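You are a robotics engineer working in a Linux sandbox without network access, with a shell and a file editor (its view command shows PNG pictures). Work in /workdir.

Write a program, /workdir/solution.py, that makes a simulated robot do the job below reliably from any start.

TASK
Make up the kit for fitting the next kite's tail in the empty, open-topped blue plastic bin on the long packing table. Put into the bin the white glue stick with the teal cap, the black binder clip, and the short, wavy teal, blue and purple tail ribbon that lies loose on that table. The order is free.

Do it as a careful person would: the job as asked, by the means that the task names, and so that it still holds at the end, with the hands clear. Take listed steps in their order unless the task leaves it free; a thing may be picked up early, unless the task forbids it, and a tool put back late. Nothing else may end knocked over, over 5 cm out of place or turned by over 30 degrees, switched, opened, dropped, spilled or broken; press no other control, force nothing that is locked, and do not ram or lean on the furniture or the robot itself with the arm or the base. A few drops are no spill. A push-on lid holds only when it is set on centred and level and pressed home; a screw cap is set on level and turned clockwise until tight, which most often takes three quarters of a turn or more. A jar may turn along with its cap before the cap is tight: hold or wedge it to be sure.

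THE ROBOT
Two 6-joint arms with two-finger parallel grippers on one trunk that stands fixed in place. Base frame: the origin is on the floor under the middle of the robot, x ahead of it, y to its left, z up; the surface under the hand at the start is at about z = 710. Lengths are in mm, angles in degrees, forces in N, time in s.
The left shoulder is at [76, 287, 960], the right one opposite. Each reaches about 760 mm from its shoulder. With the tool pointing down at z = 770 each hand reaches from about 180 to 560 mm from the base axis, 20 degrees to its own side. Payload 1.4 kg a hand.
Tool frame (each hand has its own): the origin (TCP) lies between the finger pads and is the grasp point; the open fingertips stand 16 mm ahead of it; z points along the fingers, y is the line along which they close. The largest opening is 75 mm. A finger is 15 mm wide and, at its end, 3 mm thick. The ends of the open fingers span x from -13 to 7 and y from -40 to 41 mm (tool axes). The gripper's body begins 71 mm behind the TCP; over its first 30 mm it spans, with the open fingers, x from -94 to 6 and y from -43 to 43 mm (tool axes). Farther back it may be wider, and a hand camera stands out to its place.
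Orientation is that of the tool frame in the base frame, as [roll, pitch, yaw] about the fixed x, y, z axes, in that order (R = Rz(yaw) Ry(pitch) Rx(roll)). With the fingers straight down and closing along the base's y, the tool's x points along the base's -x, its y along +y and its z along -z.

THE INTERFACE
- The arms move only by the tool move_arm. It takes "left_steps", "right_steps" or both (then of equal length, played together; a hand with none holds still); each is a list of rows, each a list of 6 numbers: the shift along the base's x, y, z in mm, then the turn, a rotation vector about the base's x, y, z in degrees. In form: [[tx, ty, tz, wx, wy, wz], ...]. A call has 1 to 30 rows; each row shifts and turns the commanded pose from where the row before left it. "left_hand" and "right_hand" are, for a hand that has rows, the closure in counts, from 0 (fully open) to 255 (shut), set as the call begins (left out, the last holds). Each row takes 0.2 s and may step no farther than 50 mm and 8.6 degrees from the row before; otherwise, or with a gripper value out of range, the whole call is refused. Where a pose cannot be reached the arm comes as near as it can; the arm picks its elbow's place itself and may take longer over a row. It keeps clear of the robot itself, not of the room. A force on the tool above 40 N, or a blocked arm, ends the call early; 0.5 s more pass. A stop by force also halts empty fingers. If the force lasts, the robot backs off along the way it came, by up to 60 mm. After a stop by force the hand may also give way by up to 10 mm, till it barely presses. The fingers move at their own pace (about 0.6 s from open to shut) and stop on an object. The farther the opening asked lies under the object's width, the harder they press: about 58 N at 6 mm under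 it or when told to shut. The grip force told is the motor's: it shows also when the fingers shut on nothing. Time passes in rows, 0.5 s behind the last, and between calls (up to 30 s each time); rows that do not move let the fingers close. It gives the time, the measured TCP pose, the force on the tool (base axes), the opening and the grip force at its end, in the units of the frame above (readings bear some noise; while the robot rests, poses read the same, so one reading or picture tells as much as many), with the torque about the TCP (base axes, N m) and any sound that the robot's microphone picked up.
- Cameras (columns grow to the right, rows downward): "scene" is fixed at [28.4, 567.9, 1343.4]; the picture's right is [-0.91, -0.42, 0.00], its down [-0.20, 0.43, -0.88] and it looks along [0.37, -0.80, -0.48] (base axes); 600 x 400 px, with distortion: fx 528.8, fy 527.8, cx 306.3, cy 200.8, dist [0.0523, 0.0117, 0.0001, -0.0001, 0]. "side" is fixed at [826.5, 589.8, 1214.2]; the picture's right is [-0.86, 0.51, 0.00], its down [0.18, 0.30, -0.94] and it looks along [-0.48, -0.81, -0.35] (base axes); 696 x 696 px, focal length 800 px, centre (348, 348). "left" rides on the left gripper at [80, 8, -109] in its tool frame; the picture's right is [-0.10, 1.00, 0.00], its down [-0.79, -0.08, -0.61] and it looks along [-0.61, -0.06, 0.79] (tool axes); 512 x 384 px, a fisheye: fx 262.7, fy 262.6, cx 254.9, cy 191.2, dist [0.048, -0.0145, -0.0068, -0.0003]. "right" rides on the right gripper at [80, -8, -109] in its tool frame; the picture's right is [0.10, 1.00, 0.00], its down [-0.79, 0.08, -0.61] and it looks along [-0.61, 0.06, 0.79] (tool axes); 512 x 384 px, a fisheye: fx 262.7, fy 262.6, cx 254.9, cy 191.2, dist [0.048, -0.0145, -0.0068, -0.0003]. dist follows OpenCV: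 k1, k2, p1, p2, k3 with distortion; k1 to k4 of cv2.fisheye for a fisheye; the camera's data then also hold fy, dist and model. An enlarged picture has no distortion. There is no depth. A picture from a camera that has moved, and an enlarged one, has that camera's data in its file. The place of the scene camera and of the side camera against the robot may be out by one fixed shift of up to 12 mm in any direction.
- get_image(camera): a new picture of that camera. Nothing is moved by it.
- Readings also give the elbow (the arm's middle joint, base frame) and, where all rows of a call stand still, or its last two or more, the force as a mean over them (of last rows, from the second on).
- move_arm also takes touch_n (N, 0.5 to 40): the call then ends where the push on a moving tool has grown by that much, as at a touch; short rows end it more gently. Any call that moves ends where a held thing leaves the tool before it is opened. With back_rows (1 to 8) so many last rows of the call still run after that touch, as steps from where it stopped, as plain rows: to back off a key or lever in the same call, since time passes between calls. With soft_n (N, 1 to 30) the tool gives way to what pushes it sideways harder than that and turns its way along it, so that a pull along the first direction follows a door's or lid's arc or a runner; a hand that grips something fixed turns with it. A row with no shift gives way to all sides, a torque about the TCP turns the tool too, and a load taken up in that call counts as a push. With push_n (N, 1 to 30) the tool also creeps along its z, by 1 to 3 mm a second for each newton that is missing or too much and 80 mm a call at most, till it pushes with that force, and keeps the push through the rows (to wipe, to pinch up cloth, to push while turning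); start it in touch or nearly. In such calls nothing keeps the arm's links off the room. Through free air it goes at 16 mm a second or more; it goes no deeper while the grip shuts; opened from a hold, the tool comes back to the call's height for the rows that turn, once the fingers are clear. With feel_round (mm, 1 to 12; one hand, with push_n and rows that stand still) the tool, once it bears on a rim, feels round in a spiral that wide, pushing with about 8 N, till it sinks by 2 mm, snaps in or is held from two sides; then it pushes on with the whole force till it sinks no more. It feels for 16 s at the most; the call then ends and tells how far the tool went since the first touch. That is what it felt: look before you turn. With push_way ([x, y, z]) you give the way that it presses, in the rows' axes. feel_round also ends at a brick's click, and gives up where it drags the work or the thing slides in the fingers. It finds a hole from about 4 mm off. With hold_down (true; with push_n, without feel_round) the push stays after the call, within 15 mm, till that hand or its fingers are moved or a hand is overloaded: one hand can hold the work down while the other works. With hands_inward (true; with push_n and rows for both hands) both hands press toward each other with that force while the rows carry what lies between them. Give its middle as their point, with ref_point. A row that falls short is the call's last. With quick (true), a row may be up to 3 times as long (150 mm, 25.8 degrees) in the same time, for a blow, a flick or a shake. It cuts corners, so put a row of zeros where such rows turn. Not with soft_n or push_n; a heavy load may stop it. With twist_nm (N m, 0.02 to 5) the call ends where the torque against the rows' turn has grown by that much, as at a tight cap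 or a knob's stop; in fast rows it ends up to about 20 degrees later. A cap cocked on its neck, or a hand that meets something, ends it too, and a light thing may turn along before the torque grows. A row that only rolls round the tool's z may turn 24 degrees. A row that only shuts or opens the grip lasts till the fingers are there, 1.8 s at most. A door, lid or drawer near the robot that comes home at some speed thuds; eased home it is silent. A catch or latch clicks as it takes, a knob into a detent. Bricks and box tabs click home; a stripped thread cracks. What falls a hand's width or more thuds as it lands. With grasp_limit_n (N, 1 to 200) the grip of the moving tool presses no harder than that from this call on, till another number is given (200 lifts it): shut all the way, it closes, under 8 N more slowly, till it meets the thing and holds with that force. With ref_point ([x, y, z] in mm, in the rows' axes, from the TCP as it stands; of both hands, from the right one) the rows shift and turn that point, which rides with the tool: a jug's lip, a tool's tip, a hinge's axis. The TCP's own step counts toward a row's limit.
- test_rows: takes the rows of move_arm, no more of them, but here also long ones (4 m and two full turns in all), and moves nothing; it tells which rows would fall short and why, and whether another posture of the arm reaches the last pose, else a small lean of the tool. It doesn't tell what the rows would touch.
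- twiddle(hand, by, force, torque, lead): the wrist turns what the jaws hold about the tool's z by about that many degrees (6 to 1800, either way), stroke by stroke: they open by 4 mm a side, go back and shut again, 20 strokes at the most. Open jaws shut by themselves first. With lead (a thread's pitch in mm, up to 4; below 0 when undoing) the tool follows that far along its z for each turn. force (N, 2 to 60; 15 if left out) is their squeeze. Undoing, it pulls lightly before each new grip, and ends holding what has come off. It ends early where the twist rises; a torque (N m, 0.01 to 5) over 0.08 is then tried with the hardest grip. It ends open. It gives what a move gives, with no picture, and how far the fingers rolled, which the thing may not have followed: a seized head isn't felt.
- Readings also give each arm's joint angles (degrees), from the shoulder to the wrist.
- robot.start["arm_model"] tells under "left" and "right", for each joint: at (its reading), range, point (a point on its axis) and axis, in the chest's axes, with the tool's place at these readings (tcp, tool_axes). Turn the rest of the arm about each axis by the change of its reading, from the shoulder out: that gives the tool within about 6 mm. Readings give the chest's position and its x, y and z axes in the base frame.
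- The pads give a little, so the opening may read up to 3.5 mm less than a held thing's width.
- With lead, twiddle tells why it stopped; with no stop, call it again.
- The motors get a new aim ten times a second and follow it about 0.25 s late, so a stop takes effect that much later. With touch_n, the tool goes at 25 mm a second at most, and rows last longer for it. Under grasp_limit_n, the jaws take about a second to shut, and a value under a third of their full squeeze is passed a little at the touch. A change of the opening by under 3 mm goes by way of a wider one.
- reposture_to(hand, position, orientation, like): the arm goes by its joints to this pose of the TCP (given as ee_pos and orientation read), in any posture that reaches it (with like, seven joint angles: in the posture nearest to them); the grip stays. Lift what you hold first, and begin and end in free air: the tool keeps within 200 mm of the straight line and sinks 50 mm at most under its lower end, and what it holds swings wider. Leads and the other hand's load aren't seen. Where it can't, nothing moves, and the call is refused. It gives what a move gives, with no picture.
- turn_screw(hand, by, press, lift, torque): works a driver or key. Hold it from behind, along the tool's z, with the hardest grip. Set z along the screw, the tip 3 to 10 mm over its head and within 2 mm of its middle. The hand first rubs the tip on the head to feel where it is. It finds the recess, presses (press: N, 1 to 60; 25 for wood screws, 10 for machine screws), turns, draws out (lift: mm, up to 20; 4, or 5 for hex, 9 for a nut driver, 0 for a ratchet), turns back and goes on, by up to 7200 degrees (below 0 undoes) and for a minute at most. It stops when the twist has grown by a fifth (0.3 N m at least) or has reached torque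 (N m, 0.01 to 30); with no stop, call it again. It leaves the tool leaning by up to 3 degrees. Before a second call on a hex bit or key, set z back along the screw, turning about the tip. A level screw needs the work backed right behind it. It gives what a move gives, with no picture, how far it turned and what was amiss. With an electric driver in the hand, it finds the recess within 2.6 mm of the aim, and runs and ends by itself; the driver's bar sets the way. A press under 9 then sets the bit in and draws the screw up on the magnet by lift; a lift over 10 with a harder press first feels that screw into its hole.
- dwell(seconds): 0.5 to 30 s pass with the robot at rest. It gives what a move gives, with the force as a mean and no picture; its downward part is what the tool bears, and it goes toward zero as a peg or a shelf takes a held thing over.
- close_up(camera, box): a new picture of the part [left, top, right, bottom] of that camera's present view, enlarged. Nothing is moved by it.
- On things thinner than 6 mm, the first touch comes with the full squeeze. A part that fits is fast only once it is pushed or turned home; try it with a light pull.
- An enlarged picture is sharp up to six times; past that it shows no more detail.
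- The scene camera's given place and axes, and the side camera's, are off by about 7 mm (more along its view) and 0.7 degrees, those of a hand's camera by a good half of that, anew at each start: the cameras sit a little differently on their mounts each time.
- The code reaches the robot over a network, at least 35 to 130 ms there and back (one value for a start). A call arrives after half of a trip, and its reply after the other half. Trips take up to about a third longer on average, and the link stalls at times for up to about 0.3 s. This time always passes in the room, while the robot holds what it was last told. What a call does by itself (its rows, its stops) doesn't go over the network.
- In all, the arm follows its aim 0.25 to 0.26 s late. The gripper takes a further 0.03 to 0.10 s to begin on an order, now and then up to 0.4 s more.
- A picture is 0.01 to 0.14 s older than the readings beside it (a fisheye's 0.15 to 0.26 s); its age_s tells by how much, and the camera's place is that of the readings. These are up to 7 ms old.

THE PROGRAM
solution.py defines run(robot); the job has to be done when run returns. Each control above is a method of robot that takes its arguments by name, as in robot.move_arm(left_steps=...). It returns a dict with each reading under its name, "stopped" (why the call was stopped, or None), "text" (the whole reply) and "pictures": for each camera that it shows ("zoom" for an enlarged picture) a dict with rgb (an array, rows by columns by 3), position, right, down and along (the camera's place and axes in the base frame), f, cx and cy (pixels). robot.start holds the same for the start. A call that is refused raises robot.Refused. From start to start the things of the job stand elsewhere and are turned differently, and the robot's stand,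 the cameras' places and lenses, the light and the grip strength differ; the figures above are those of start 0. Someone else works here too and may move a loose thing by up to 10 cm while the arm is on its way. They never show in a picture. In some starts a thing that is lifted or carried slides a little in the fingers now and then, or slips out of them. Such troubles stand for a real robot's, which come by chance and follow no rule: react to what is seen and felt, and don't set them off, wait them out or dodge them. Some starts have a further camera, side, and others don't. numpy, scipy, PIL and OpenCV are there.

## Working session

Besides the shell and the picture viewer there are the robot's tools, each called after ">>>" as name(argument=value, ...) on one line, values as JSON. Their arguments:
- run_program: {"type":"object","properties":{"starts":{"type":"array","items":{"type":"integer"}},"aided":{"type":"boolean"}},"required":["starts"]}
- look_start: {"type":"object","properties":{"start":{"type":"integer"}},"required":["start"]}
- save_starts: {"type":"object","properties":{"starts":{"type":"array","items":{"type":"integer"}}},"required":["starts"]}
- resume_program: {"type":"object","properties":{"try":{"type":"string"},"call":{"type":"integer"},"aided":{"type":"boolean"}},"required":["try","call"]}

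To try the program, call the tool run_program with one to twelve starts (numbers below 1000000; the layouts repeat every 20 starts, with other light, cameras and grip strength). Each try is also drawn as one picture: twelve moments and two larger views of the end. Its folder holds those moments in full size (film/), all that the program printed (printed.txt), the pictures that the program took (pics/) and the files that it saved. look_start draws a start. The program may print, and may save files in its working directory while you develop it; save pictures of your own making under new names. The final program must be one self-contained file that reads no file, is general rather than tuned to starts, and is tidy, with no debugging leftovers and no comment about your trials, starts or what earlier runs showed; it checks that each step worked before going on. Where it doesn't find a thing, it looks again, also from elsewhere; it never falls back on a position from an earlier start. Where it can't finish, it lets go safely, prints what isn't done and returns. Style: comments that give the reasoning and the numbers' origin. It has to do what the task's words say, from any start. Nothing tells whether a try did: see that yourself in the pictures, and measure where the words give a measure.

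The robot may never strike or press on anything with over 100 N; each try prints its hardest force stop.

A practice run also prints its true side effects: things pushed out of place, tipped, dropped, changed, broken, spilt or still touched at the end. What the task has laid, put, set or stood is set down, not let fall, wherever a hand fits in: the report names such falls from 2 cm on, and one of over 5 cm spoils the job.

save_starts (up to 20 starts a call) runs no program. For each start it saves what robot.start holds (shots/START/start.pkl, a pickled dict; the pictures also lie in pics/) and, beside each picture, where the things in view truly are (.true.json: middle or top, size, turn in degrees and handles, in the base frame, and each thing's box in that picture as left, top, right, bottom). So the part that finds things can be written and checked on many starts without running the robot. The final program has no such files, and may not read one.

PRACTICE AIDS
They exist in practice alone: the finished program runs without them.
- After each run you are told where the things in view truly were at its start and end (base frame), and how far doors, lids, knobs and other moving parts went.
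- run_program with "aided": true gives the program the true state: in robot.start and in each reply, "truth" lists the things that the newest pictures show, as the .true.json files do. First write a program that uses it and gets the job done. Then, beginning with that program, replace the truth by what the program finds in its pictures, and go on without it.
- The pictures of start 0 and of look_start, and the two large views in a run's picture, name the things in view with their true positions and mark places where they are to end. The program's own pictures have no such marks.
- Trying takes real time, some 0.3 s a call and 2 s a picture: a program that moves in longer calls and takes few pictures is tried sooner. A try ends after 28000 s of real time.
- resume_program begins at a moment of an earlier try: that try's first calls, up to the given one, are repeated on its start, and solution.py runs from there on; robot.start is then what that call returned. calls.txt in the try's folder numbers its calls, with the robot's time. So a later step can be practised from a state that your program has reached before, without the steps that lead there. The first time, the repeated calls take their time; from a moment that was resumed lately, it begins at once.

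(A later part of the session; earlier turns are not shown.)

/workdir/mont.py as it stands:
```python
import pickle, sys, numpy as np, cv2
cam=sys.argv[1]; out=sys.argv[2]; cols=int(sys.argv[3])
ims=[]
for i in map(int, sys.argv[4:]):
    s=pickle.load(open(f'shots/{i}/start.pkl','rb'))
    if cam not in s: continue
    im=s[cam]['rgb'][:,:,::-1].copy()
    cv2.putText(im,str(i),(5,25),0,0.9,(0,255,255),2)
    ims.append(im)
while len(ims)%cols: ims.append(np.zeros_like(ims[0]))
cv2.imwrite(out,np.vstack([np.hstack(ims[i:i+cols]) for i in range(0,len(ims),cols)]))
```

```bash
cd /workdir; python3 -c "
import pickle
s=pickle.load(open('shots/0/start.pkl','rb'))
print(list(s.keys())); print(list(s['pictures'].keys()))"
sed -i "s/if cam not in s: continue/s=s['pictures']\n    if cam not in s: continue/" mont.py
python3 mont.py right view/r0.png 3 0 1 2 3 4 5 6 7 8; python3 mont.py left view/l0.png 3 0 1 2 3 4 5 6 7 8;  python3 mont.py scene view/s0.png 3 0 1 2 3 4 5 6 7 8
python3 mont.py right view/r1.png 3 9 10 11 12 13 14 15 16 17; python3 mont.py left view/l1.png 3 9 10 11 12 13 14 15 16 17;  python3 mont.py scene view/s1.png 3 9 10 11 12 13 14 15 16 17;  python3 mont.py side view/d0.png 3 0 1 2 8 10 16
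```

```text
['stopped', 'text', 't', 'left_ee_pos', 'left_orientation', 'left_contact_force', 'left_moment', 'left_finger_gap', 'left_grasp_force', 'left_joint angles', 'left_elbow', 'right_ee_pos', 'right_orientation', 'right_contact_force', 'right_moment', 'right_finger_gap', 'right_grasp_force', 'right_joint angles', 'right_elbow', 'chest position', 'chest axes', 'pictures', 'arm_model']
['scene', 'right', 'left', 'side']
```

View /workdir/view/r0.png

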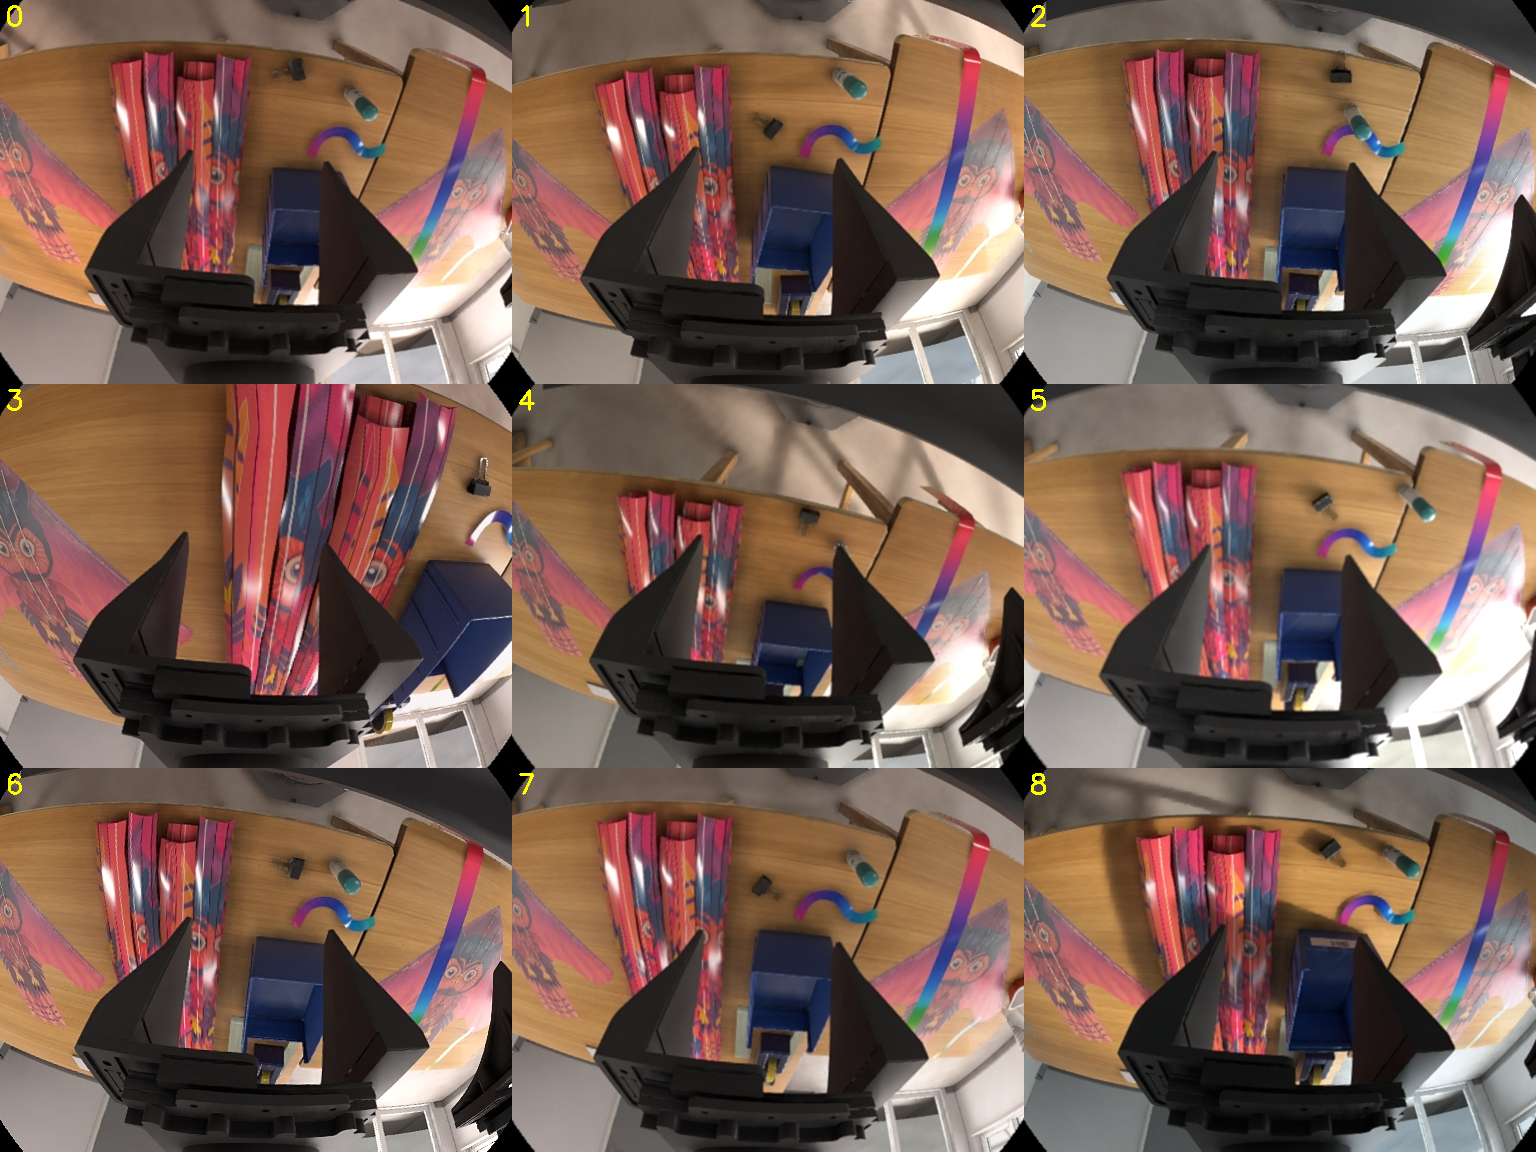

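View /workdir/view/l1.png

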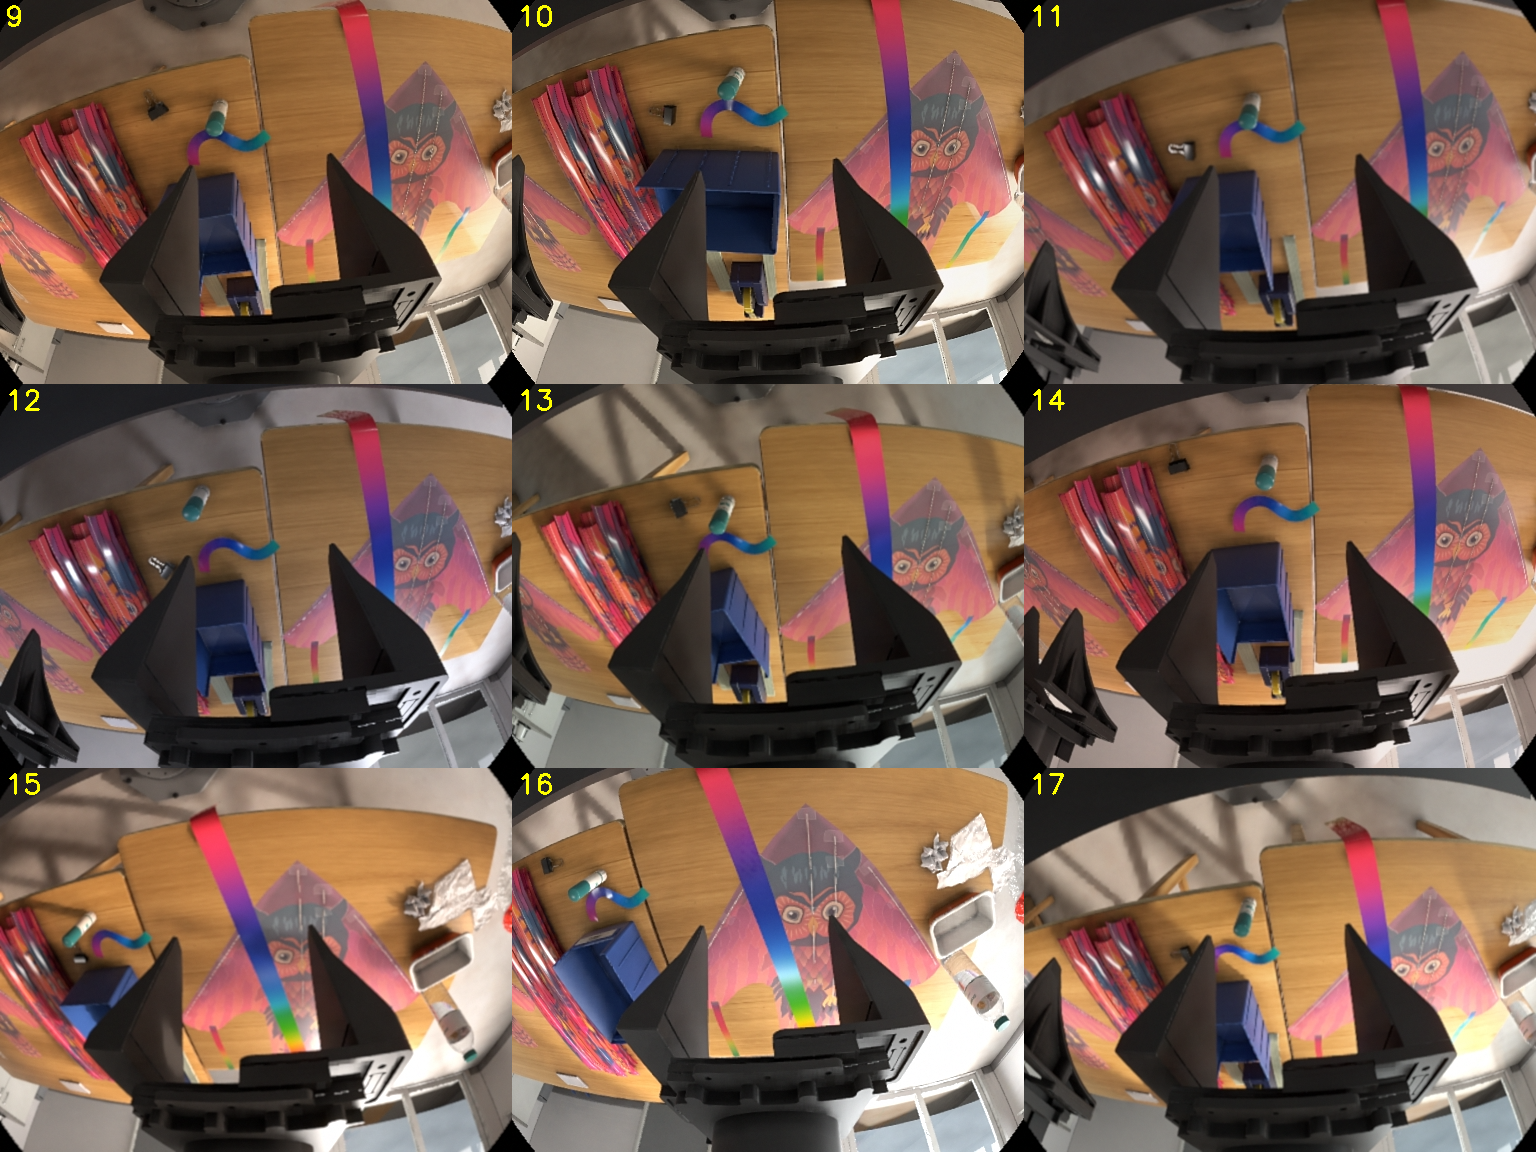

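View /workdir/view/s1.png

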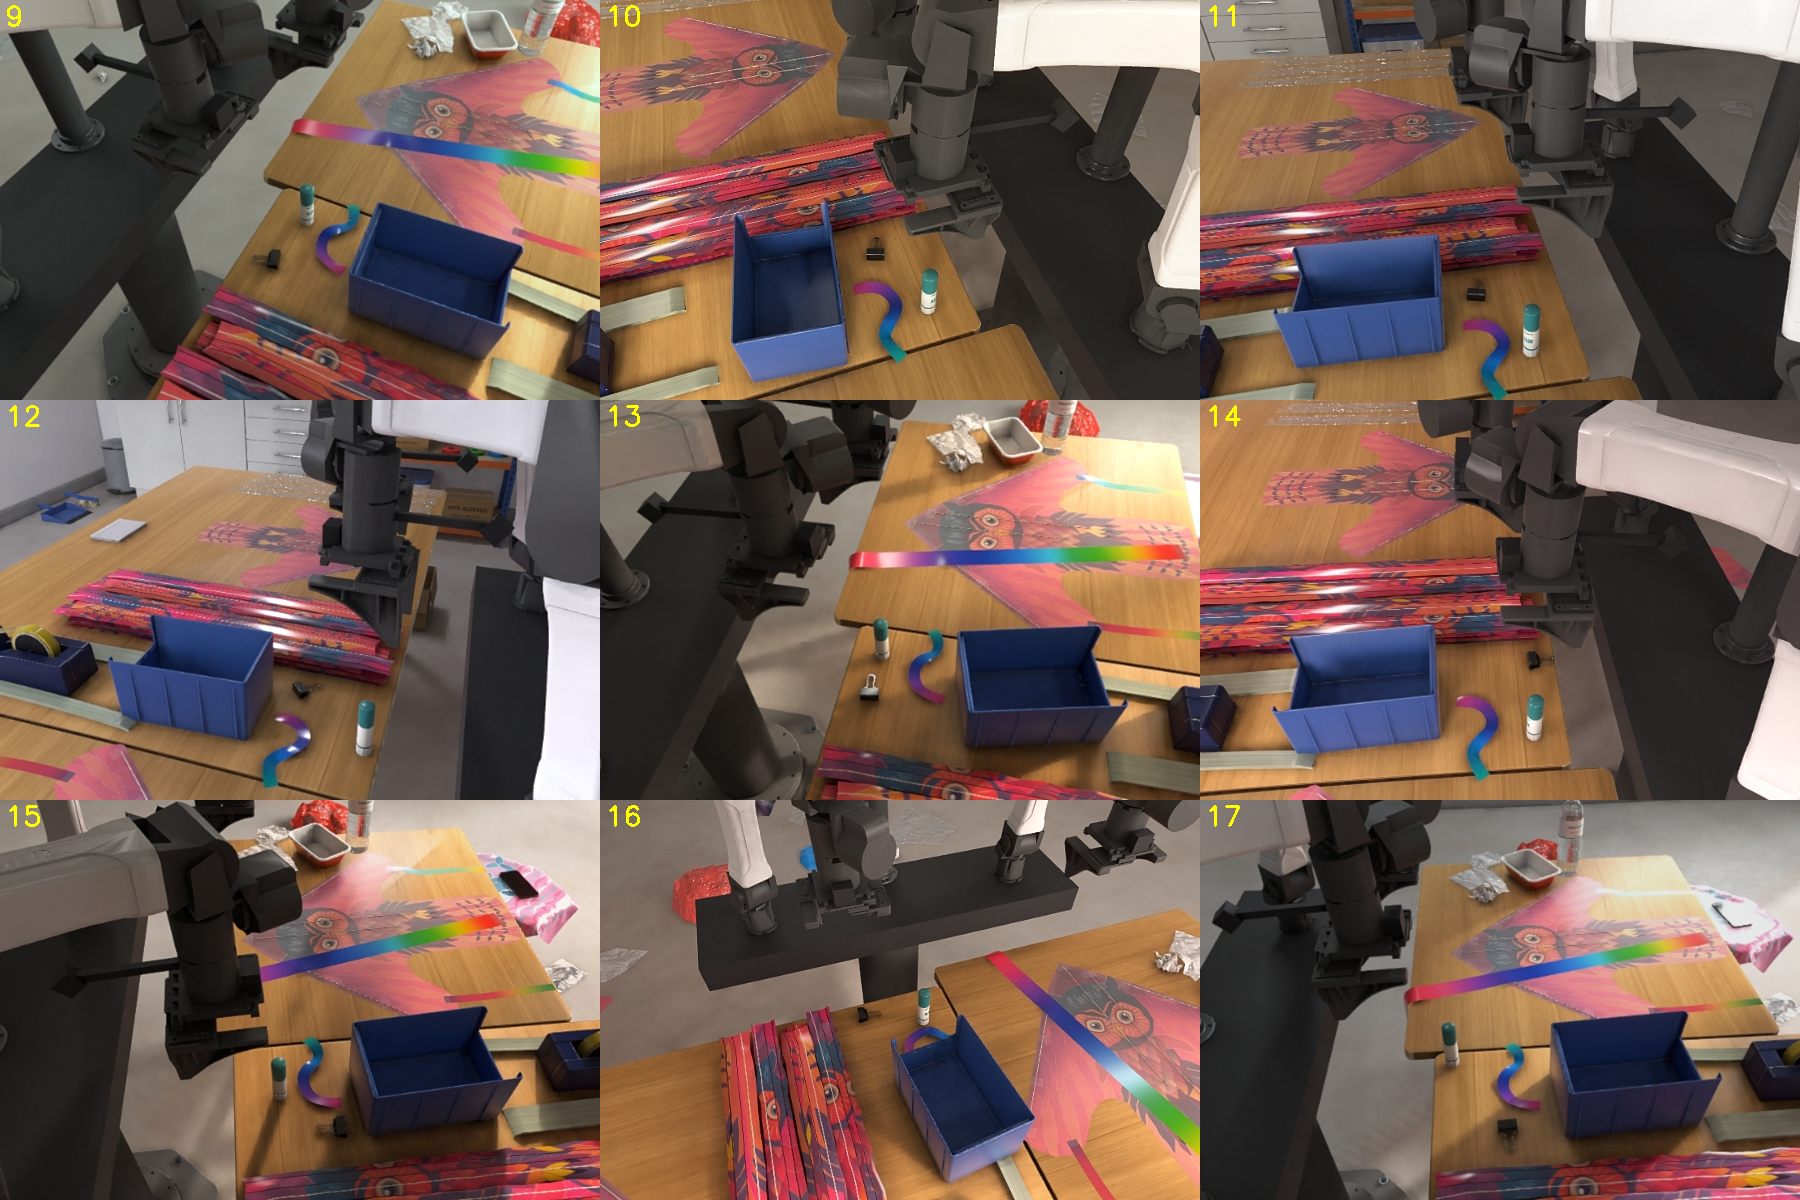

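View /workdir/view/d0.png

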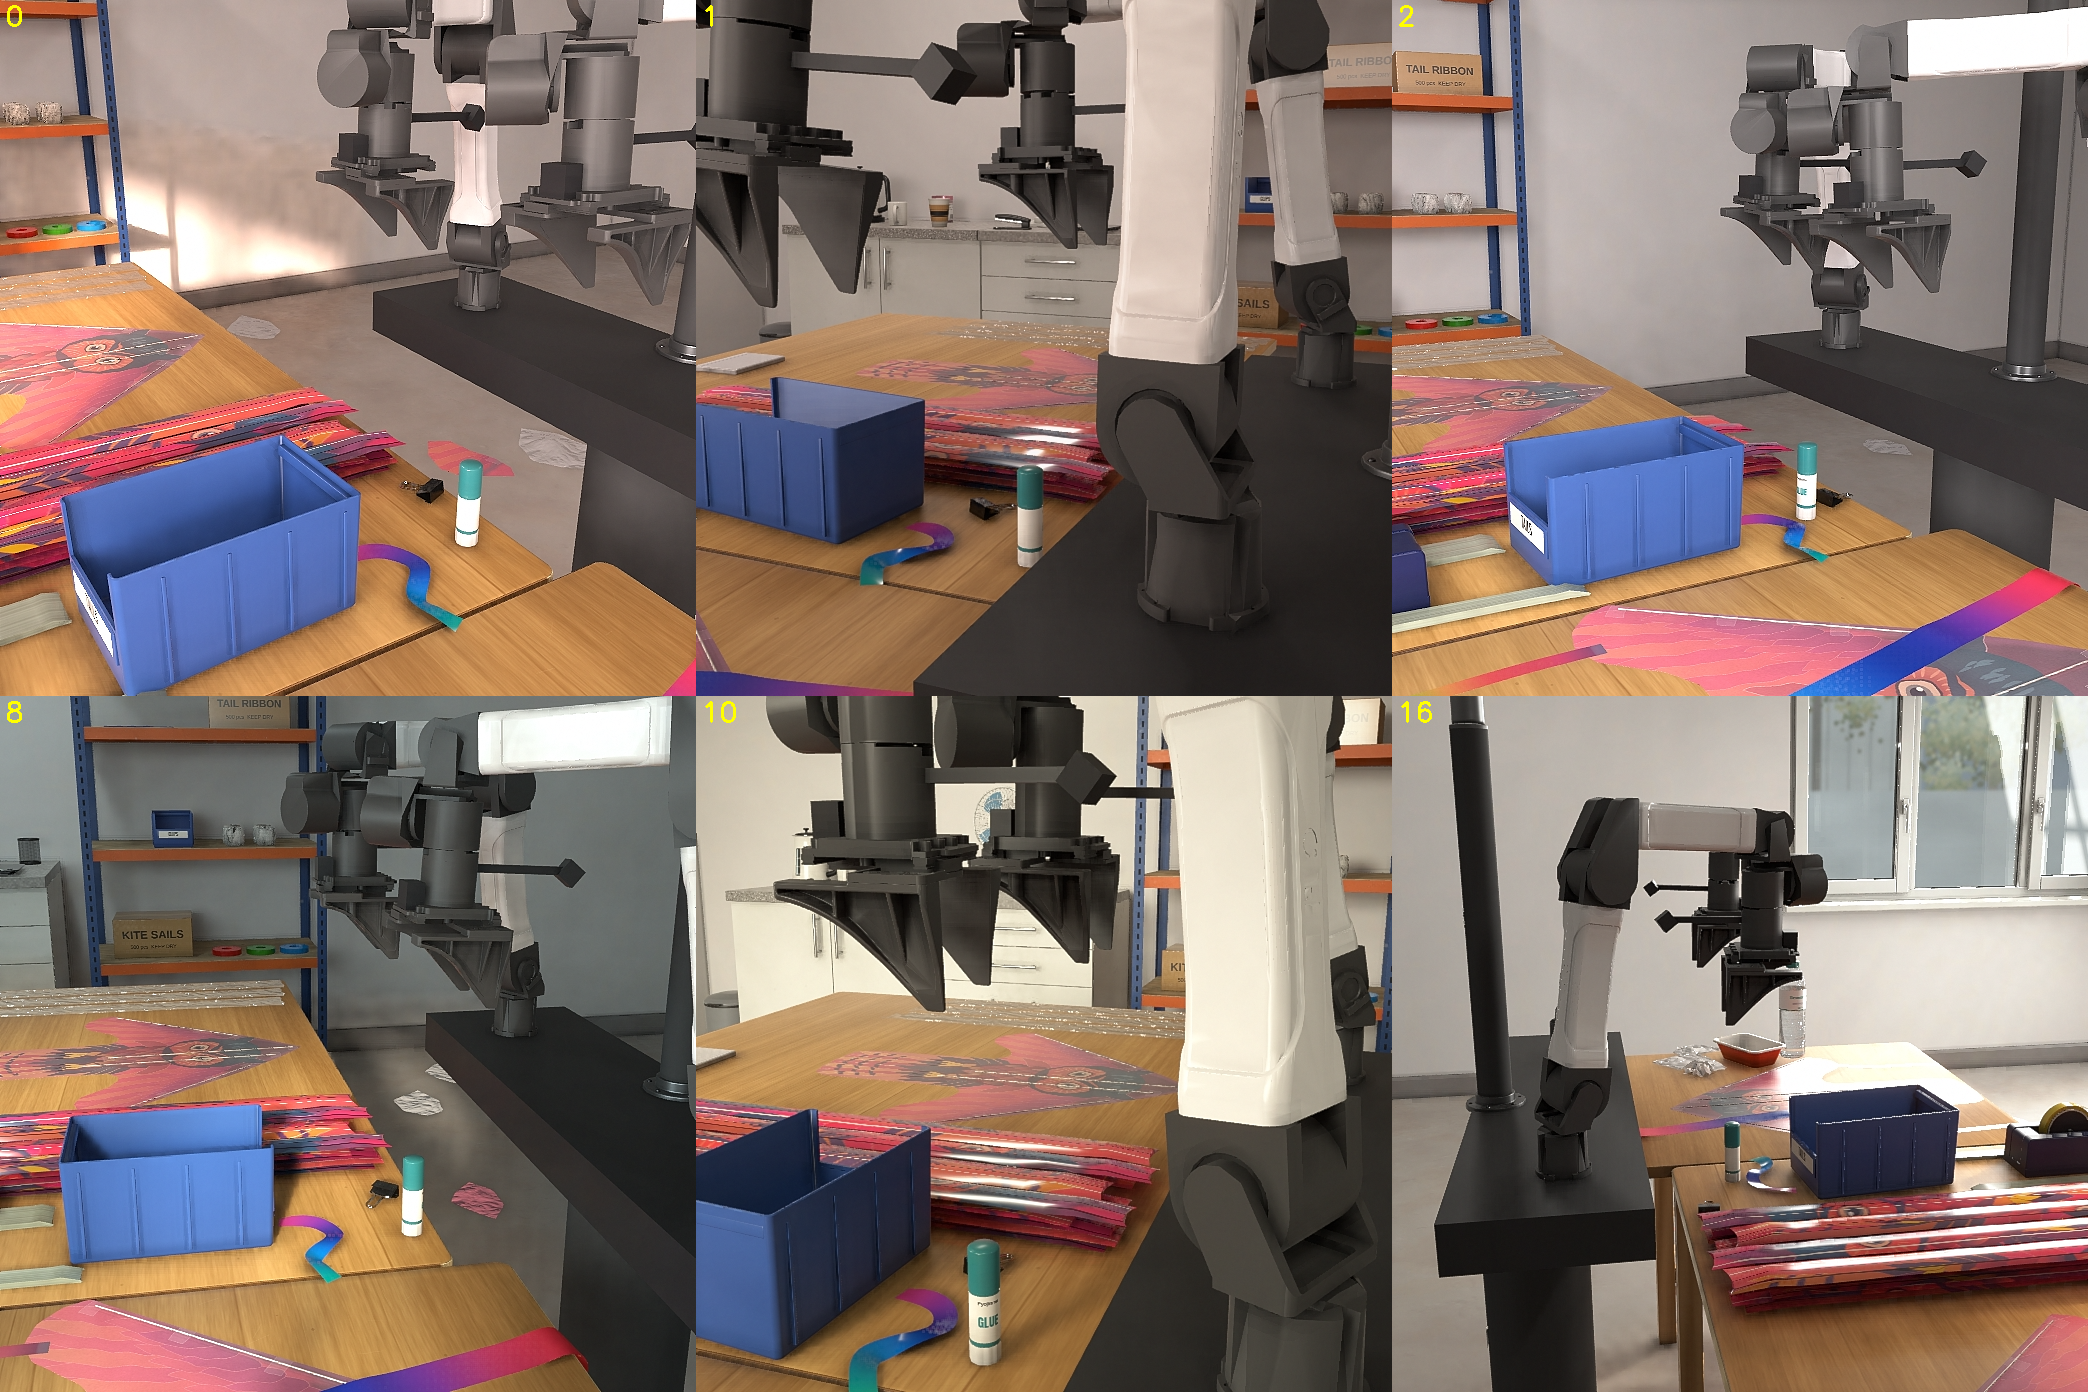

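```bash
cd /workdir; cat > kin.py <<'E'
import numpy as np
from scipy.spatial.transform import Rotation as Rot
def rotv(v): return Rot.from_rotvec(np.radians(v)).as_matrix()
def rpy(o): return Rot.from_euler('xyz',o,degrees=True).as_matrix()
class Arm:
    def __init__(s,start,hand):
        m=start['arm_model'][hand]
        s.idx=[i for i,a in enumerate(m['axis']) if np.linalg.norm(a)>0.5]
        C=np.array(start['chest axes']).T; c=np.array(start['chest position'])
        s.at=np.array(m['at'])[s.idx]; s.rng=np.array(m['range'])[s.idx]
        s.pt=np.array(m['point'])[s.idx]@C.T+c
        s.ax=np.array(m['axis'])[s.idx]@C.T; s.ax/=np.linalg.norm(s.ax,axis=1)[:,None]
        s.p0=C@np.array(m['tcp'])+c; s.R0=C@np.array(m['tool_axes']).T
    def fk(s,q,full=False):
        R=np.eye(3); t=np.zeros(3); P=[];A=[]
        for i in range(6):
            P.append(R@s.pt[i]+t); A.append(R@s.ax[i])
            Ri=rotv(s.ax[i]*(q[i]-s.at[i]))
            t=R@(s.pt[i]-Ri@s.pt[i])+t; R=R@Ri
        if full: return R@s.p0+t,R@s.R0,np.array(P),np.array(A)
        return R@s.p0+t,R@s.R0
E
python3 -c "
import pickle,numpy as np
from kin import *
np.set_printoptions(precision=2,suppress=True)
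s=pickle.load(open('shots/0/start.pkl','rb'))
s3=pickle.load(open('shots/3/start.pkl','rb'))
for h in ('left','right'):
    a=Arm(s,h)
    p,R,P,A=a.fk([0,0,90,90,90,0],True)
    print(h,p,R,P,A,sep='\n')
    q=np.array(s3[h+'_joint angles'])[a.idx]
    print(q,a.fk(q)[0],s3[h+'_ee_pos'])
print([('side' in pickle.load(open(f'shots/{i}/start.pkl','rb'))['pictures']) for i in range(20)])
for i in range(20):
    s=pickle.load(open(f'shots/{i}/start.pkl','rb'))
    for h in ('left','right'):
        c=s['pictures'][h]; R=rpy(s[h+'_orientation'])
        print(i,h,R.T@(c['position']-s[h+'_ee_pos']),R.T@c['along'],c['f'],c['cx'],c['cy'],c['dist'],c['rgb'].shape,s['pictures']['scene']['position'])
"

```

```text
left
[ 280.69  300.2  1043.73]
[[-1. -0. -0.]
 [-0.  1. -0.]
 [ 0. -0. -1.]]
[[  59.68  300.12  919.1 ]
 [  79.67  300.15  960.  ]
 [  79.72  300.09 1224.04]
 [ 324.71  300.14 1284.01]
 [ 364.16  300.21 1210.  ]
 [ 324.66  300.25 1174.7 ]]
[[ 0.  0. -1.]
 [-0.  1.  0.]
 [-0.  1. -0.]
 [-0.  1. -0.]
 [ 1.  0. -0.]
 [ 0.  0.  1.]]
[26.1  7.9 85.5 86.4 89.6 26.1] [ 289.36  164.87 1026.58] [289.4, 164.8, 1026.4]
right
[ 280.95 -299.78 1043.72]
[[-1. -0.  0.]
 [-0.  1.  0.]
 [-0.  0. -1.]]
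[[  59.92 -299.88  919.1 ]
 [  79.92 -299.88  960.  ]
 [  79.89 -299.85 1224.04]
 [ 324.98 -299.72 1283.95]
 [ 364.39 -299.76 1210.04]
 [ 324.97 -299.73 1174.65]]
[[ 0.  0.  1.]
 [-0.  1.  0.]
 [-0.  1.  0.]
 [-0.  1.  0.]
 [-1. -0. -0.]
 [ 0.  0. -1.]]
[ 0.  26.8 93.3 59.8 90.4 -0.2] [ 397.42 -301.04  884.3 ] [397.7, -301.0, 884.4]
[True, True, True, True, True, True, True, True, True, True, True, True, True, True, True, True, True, True, True, True]
0 left [  80.45    8.35 -109.15] [-0.61 -0.06  0.79] 262.7 254.9 191.2 [ 0.05 -0.01 -0.01 -0.  ] (384, 512, 3) [  28.4  567.9 1343.4]
0 right [  80.83   -8.8  -109.77] [-0.61  0.06  0.79] 262.7 254.9 191.2 [ 0.05 -0.01 -0.01 -0.  ] (384, 512, 3) [  28.4  567.9 1343.4]
1 left [  80.34    7.67 -108.89] [-0.61 -0.06  0.79] 262.7 254.9 191.2 [ 0.05 -0.01 -0.01 -0.  ] (384, 512, 3) [ 713.8  464.7 1620.8]
1 right [  79.23   -8.02 -109.68] [-0.61  0.06  0.79] 262.7 254.9 191.2 [ 0.05 -0.01 -0.01 -0.  ] (384, 512, 3) [ 713.8  464.7 1620.8]
2 left [  79.76    8.05 -108.62] [-0.61 -0.06  0.79] 262.7 254.9 191.2 [ 0.05 -0.01 -0.01 -0.  ] (384, 512, 3) [ 329.4  663.5 1378.8]
2 right [  81.13   -7.32 -109.9 ] [-0.61  0.06  0.79] 262.7 254.9 191.2 [ 0.05 -0.01 -0.01 -0.  ] (384, 512, 3) [ 329.4  663.5 1378.8]
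3 left [  80.4     8.04 -109.36] [-0.61 -0.06  0.79] 262.7 254.9 191.2 [ 0.05 -0.01 -0.01 -0.  ] (384, 512, 3) [ 394.9  562.6 1424.3]
3 right [  80.05   -8.85 -109.58] [-0.61  0.06  0.79] 262.7 254.9 191.2 [ 0.05 -0.01 -0.01 -0.  ] (384, 512, 3) [ 394.9  562.6 1424.3]
4 left [  80.21    7.87 -108.99] [-0.61 -0.06  0.79] 262.7 254.9 191.2 [ 0.05 -0.01 -0.01 -0.  ] (384, 512, 3) [ 232.3  625.5 1383.8]
4 right [  81.14   -7.   -109.77] [-0.61  0.06  0.79] 262.7 254.9 191.2 [ 0.05 -0.01 -0.01 -0.  ] (384, 512, 3) [ 232.3  625.5 1383.8]
5 left [  80.24    7.83 -109.08] [-0.61 -0.06  0.79] 262.7 254.9 191.2 [ 0.05 -0.01 -0.01 -0.  ] (384, 512, 3) [ 956.   318.9 1465. ]
5 right [  79.34   -8.27 -109.73] [-0.61  0.06  0.79] 262.7 254.9 191.2 [ 0.05 -0.01 -0.01 -0.  ] (384, 512, 3) [ 956.   318.9 1465. ]
6 left [  79.86    8.06 -109.15] [-0.61 -0.06  0.79] 262.7 254.9 191.2 [ 0.05 -0.01 -0.01 -0.  ] (384, 512, 3) [ 728.3  456.4 1455.2]
6 right [  81.35   -7.07 -110.  ] [-0.61  0.06  0.79] 262.7 254.9 191.2 [ 0.05 -0.01 -0.01 -0.  ] (384, 512, 3) [ 728.3  456.4 1455.2]
7 left [  80.01    7.54 -109.2 ] [-0.61 -0.06  0.79] 262.7 254.9 191.2 [ 0.05 -0.01 -0.01 -0.  ] (384, 512, 3) [ 817.3  460.4 1544.9]
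7 right [  78.64   -7.99 -109.92] [-0.61  0.06  0.79] 262.7 254.9 191.2 [ 0.05 -0.01 -0.01 -0.  ] (384, 512, 3) [ 817.3  460.4 1544.9]
8 left [  79.94    8.2  -109.21] [-0.61 -0.06  0.79] 262.7 254.9 191.2 [ 0.05 -0.01 -0.01 -0.  ] (384, 512, 3) [ 730.   401.9 1482.5]
8 right [  81.34   -7.37 -109.55] [-0.61  0.06  0.79] 262.7 254.9 191.2 [ 0.05 -0.01 -0.01 -0.  ] (384, 512, 3) [ 730.   401.9 1482.5]
9 left [  80.24    8.28 -109.23] [-0.61 -0.06  0.79] 262.7 254.9 191.2 [ 0.05 -0.01 -0.01 -0.  ] (384, 512, 3) [ 608.8 -442.6 1511.5]
9 right [  80.41   -8.2  -109.47] [-0.61  0.06  0.79] 262.7 254.9 191.2 [ 0.05 -0.01 -0.01 -0.  ] (384, 512, 3) [ 608.8 -442.6 1511.5]
10 left [  79.74    7.58 -109.1 ] [-0.61 -0.06  0.79] 262.7 254.9 191.2 [ 0.05 -0.01 -0.01 -0.  ] (384, 512, 3) [ 483.2  527.8 1478.9]
10 right [  80.61   -7.   -110.07] [-0.61  0.06  0.79] 262.7 254.9 191.2 [ 0.05 -0.01 -0.01 -0.  ] (384, 512, 3) [ 483.2  527.8 1478.9]
11 left [  79.67    7.61 -109.05] [-0.61 -0.06  0.79] 262.7 254.9 191.2 [ 0.05 -0.01 -0.01 -0.  ] (384, 512, 3) [ 436.   583.7 1396.8]
11 right [  79.65   -6.84 -109.53] [-0.61  0.06  0.79] 262.7 254.9 191.2 [ 0.05 -0.01 -0.01 -0.  ] (384, 512, 3) [ 436.   583.7 1396.8]
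12 left [  79.82    8.18 -108.95] [-0.61 -0.06  0.79] 262.7 254.9 191.2 [ 0.05 -0.01 -0.01 -0.  ] (384, 512, 3) [ 203.9  624.4 1355.4]
12 right [  81.54   -7.21 -109.97] [-0.61  0.06  0.79] 262.7 254.9 191.2 [ 0.05 -0.01 -0.01 -0.  ] (384, 512, 3) [ 203.9  624.4 1355.4]
13 left [  79.72    8.26 -109.12] [-0.61 -0.06  0.79] 262.7 254.9 191.2 [ 0.05 -0.01 -0.01 -0.  ] (384, 512, 3) [ 538.6 -506.3 1531.8]
13 right [  81.43   -7.5  -110.07] [-0.61  0.06  0.79] 262.7 254.9 191.2 [ 0.05 -0.01 -0.01 -0.  ] (384, 512, 3) [ 538.6 -506.3 1531.8]
14 left [  79.68    7.29 -109.09] [-0.61 -0.06  0.79] 262.7 254.9 191.2 [ 0.05 -0.01 -0.01 -0.  ] (384, 512, 3) [ 354.2  531.  1482.5]
14 right [  79.36   -6.53 -109.96] [-0.61  0.06  0.79] 262.7 254.9 191.2 [ 0.05 -0.01 -0.01 -0.  ] (384, 512, 3) [ 354.2  531.  1482.5]
15 left [  80.68    7.73 -109.36] [-0.61 -0.06  0.79] 262.7 254.9 191.2 [ 0.05 -0.01 -0.01 -0.  ] (384, 512, 3) [ 394.9 -534.2 1493. ]
15 right [  79.31   -8.72 -109.67] [-0.61  0.06  0.79] 262.7 254.9 191.2 [ 0.05 -0.01 -0.01 -0.  ] (384, 512, 3) [ 394.9 -534.2 1493. ]
16 left [  80.01    7.69 -107.44] [-0.61 -0.06  0.79] 262.7 254.9 191.2 [ 0.05 -0.01 -0.01 -0.  ] (384, 512, 3) [ 890.4 -237.6 1470.5]
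16 right [  79.14   -8.32 -109.72] [-0.61  0.06  0.79] 262.7 254.9 191.2 [ 0.05 -0.01 -0.01 -0.  ] (384, 512, 3) [ 890.4 -237.6 1470.5]
17 left [  79.71    7.26 -109.28] [-0.61 -0.06  0.79] 262.7 254.9 191.2 [ 0.05 -0.01 -0.01 -0.  ] (384, 512, 3) [ 410.2 -625.3 1465.8]
17 right [  79.04   -7.2  -109.74] [-0.61  0.06  0.79] 262.7 254.9 191.2 [ 0.05 -0.01 -0.01 -0.  ] (384, 512, 3) [ 410.2 -625.3 1465.8]
18 left [  80.37    7.99 -108.85] [-0.61 -0.06  0.79] 262.7 254.9 191.2 [ 0.05 -0.01 -0.01 -0.  ] (384, 512, 3) [1042.1  166.1 1377.2]
18 right [  79.84   -8.83 -109.71] [-0.61  0.06  0.79] 262.7 254.9 191.2 [ 0.05 -0.01 -0.01 -0.  ] (384, 512, 3) [1042.1  166.1 1377.2]
19 left [  79.93    7.72 -109.08] [-0.61 -0.06  0.79] 262.7 254.9 191.2 [ 0.05 -0.01 -0.01 -0.  ] (384, 512, 3) [ 534.9 -582.8 1414.6]
19 right [  80.34   -7.11 -109.77] [-0.61  0.06  0.79] 262.7 254.9 191.2 [ 0.05 -0.01 -0.01 -0.  ] (384, 512, 3) [ 534.9 -582.8 1414.6]
```

```bash
cd /workdir; cat > solution.py <<'E'
import numpy as np, pickle, time, os, sys
from scipy.spatial.transform import Rotation as Rot
def rotv(v): return Rot.from_rotvec(np.radians(v)).as_matrix()
def rpy(o): return Rot.from_euler('xyz',o,degrees=True).as_matrix()
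DOWN=np.diag([-1.,1,-1])
def run(robot):
    print(os.getcwd(), os.listdir('.'), os.path.exists('/workdir/kin.py'))
    print([a for a in dir(robot) if not a.startswith('_')])
    log=[('start',robot.start)]
    cmd={h:[np.array(robot.start[h+'_ee_pos']),rpy(robot.start[h+'_orientation'])] for h in ('left','right')}
    def go(h,p,R,**kw):
        p0,R0=cmd[h]; d=np.array(p)-p0; w=Rot.from_matrix(R@R0.T).as_rotvec(degrees=True)
        n=int(max(1,np.ceil(np.linalg.norm(d)/30),np.ceil(np.linalg.norm(w)/7)))
        rows=[list(map(float,np.r_[d,w]/n))]*n+[[0]*6]*2
        t=time.time()
        r=robot.move_arm(**{h+'_steps':rows},**kw); cmd[h]=[np.array(p,float),R]
        print('GO',h,p,Rot.from_matrix(R).as_euler('xyz',degrees=True).round(1),list(r['pictures']),round(time.time()-t,2)); print(r['text'])
        log.append(('go',h,p,R,r)); return r
    def img(c):
        t=time.time(); r=robot.get_image(camera=c); log.append(('img',c,r)); print('IMG',c,list(r.keys()),list(r['pictures']),round(time.time()-t,2)); return r
    def zoom(c,b):
        t=time.time(); r=robot.close_up(camera=c,box=b); log.append(('zoom',c,b,r)); print('ZOOM',c,b,{k:{a:(b if a!='rgb' else b.shape) for a,b in v.items()} for k,v in r['pictures'].items()},round(time.time()-t,2)); return r
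    zoom('side',[480,40,696,320]); zoom('side',[300,30,500,270])
    zoom('right',[120,100,400,310]); zoom('right',[260,40,400,180])
    go('left',[280,330,1000],DOWN)
    go('right',[330,-40,960],DOWN); img('right')
    zoom('right',[128,0,384,192])
    go('right',[380,-20,1000],rotv([0,0,0])@DOWN); img('right')
    go('right',[380,-20,900],rotv([0,0,30])@DOWN); img('right')
    go('right',[380,-20,900],rotv([0,0,90])@DOWN); img('right'); img('side')
    go('right',[380,-20,900],rotv([0,0,0])@DOWN); img('right'); img('side')
    go('right',[380,-20,900],rotv([0,0,-60])@DOWN); img('right'); img('side')
    go('right',[380,-20,900],rotv([0,0,-60])@DOWN,right_hand=255); img('right'); img('side')
    pickle.dump(log,open('log.pkl','wb'))
E
```

```text
(no output)
```

>>> run_program(starts=[0], aided=true)

```text
start 0: the program ran to its end; ended at 20 s after 24 calls; force stops 0; side effects: none; picture: runs/002_start0/film.png
truly, at the start (base frame, mm): glue stick middle [324.0, 16.0, 758.0], turned -91.0 degrees; bin marked TAILS middle [604.0, -15.0, 773.0], turned 93.0 degrees; binder clip middle [308.0, -96.0, 718.0], turned -156.0 degrees; curled ribbon middle [422.0, 39.0, 714.0]; kite rod middle [545.0, 224.0, 711.0]
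truly, at the end (base frame, mm): glue stick middle [324.0, 16.0, 758.0], turned -91.0 degrees; bin marked TAILS middle [604.0, -15.0, 773.0], turned 93.0 degrees; binder clip middle [308.0, -96.0, 718.0], turned -156.0 degrees; curled ribbon middle [422.0, 39.0, 714.0]; kite rod middle [545.0, 224.0, 711.0]; packed kite middle [642.0, -180.0, 722.0], turned 90.0 degrees; packed kite middle [649.0, -179.0, 730.0], turned 90.0 degrees; packed kite middle [645.0, -181.0, 746.0]; packed kite middle [654.0, -179.0, 714.0], turned 90.0 degrees; long rainbow tail middle [496.0, 340.0, 695.0]; kite rod middle [497.0, 426.0, 711.0]; packed kite middle [649.0, -237.0, 730.0], turned 90.0 degrees; packed kite middle [688.0, -179.0, 738.0], turned 90.0 degrees; packed kite middle [684.0, -237.0, 746.0]; packed kite middle [679.0, -237.0, 738.0], turned 90.0 degrees; kite rod middle [541.0, 471.0, 711.0]

right_finger_gap: 74.6
right_grasp_force: 0.1
right_joint angles: [38.5, 39.1, 0.0, 76.2, 65.1, 89.8, 38.0]
right_elbow: [203.2, -183.8, 1163.3]
right joints allow a turn about the tool's z of: [80.0, -160.0]
chest position: [-0.2, 0.1, 960.0]
chest axes: [[1.0, 0.0, 0.0], [0.0, 1.0, 0.0], [0.0, 0.0, 1.0]]
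IMG right ['stopped', 'text', 'taken', 'truth', 'pictures'] ['right'] 1.82
IMG side ['stopped', 'text', 'taken', 'truth', 'pictures'] ['side'] 1.48
GO right [380, -20, 900] [180.   0. 120.] [] 4.18
t: 18.2
left_ee_pos: [278.4, 331.2, 1002.6]
left_orientation: [179.8, 0.0, -179.9]
left_contact_force: [-0.2, -0.6, 0.9]
left_mean force: [-1.05, -0.16, 0.15]
left_moment: [0.04, 0.06, 0.04]
left_finger_gap: 75.1
left_grasp_force: 0.1
left_joint angles: [-6.7, -1.6, 0.0, 101.1, 80.5, 90.2, -6.6]
left_elbow: [72.3, 303.7, 1224.6]
right_ee_pos: [353.4, -30.9, 873.7]
right_orientation: [-179.7, 0.2, 120.6]
right_contact_force: [3.4, 3.0, 0.3]
right_mean force: [3.92, 2.77, -0.19]
right_moment: [-0.04, 0.02, 0.0]
right_finger_gap: 74.6
right_grasp_force: 0.1
right_joint angles: [36.3, 30.0, 0.0, 90.9, 59.5, 90.2, 95.7]
right_elbow: [183.3, -210.3, 1187.8]
right joints allow a turn about the tool's z of: [20.0, -220.0]
chest position: [-0.2, 0.1, 960.0]
chest axes: [[1.0, 0.0, 0.0], [0.0, 1.0, 0.0], [0.0, 0.0, 1.0]]
IMG right ['stopped', 'text', 'taken', 'truth', 'pictures'] ['right'] 2.27
IMG side ['stopped', 'text', 'taken', 'truth', 'pictures'] ['side'] 1.56
GO right [380, -20, 900] [180.   0. 120.] [] 1.35
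t: 20.0
left_ee_pos: [278.5, 331.3, 1002.6]
left_orientation: [179.8, 0.0, -179.9]
left_contact_force: [-1.5, -0.3, -0.3]
left_mean force: [-0.85, -0.26, 0.15]
left_moment: [0.04, 0.06, 0.02]
left_finger_gap: 75.1
left_grasp_force: 0.1
left_joint angles: [-6.7, -1.6, 0.0, 101.1, 80.5, 90.2, -6.6]
left_elbow: [72.3, 303.7, 1224.6]
right_ee_pos: [353.5, -31.3, 874.2]
right_orientation: [-179.9, 0.2, 120.5]
right_contact_force: [0.5, 1.4, -0.8]
right_mean force: [1.22, 0.94, -0.55]
right_moment: [0.01, 0.0, 0.05]
right_finger_gap: 0.0
right_grasp_force: 40.6
right_joint angles: [36.3, 29.7, 0.0, 91.2, 59.2, 90.2, 95.8]
right_elbow: [182.7, -208.6, 1188.2]
right joints allow a turn about the tool's z of: [20.0, -220.0]
chest position: [-0.2, 0.1, 960.0]
chest axes: [[1.0, 0.0, 0.0], [0.0, 1.0, 0.0], [0.0, 0.0, 1.0]]
IMG right ['stopped', 'text', 'taken', 'truth', 'pictures'] ['right'] 1.82
IMG side ['stopped', 'text', 'taken', 'truth', 'pictures'] ['side'] 1.45
```

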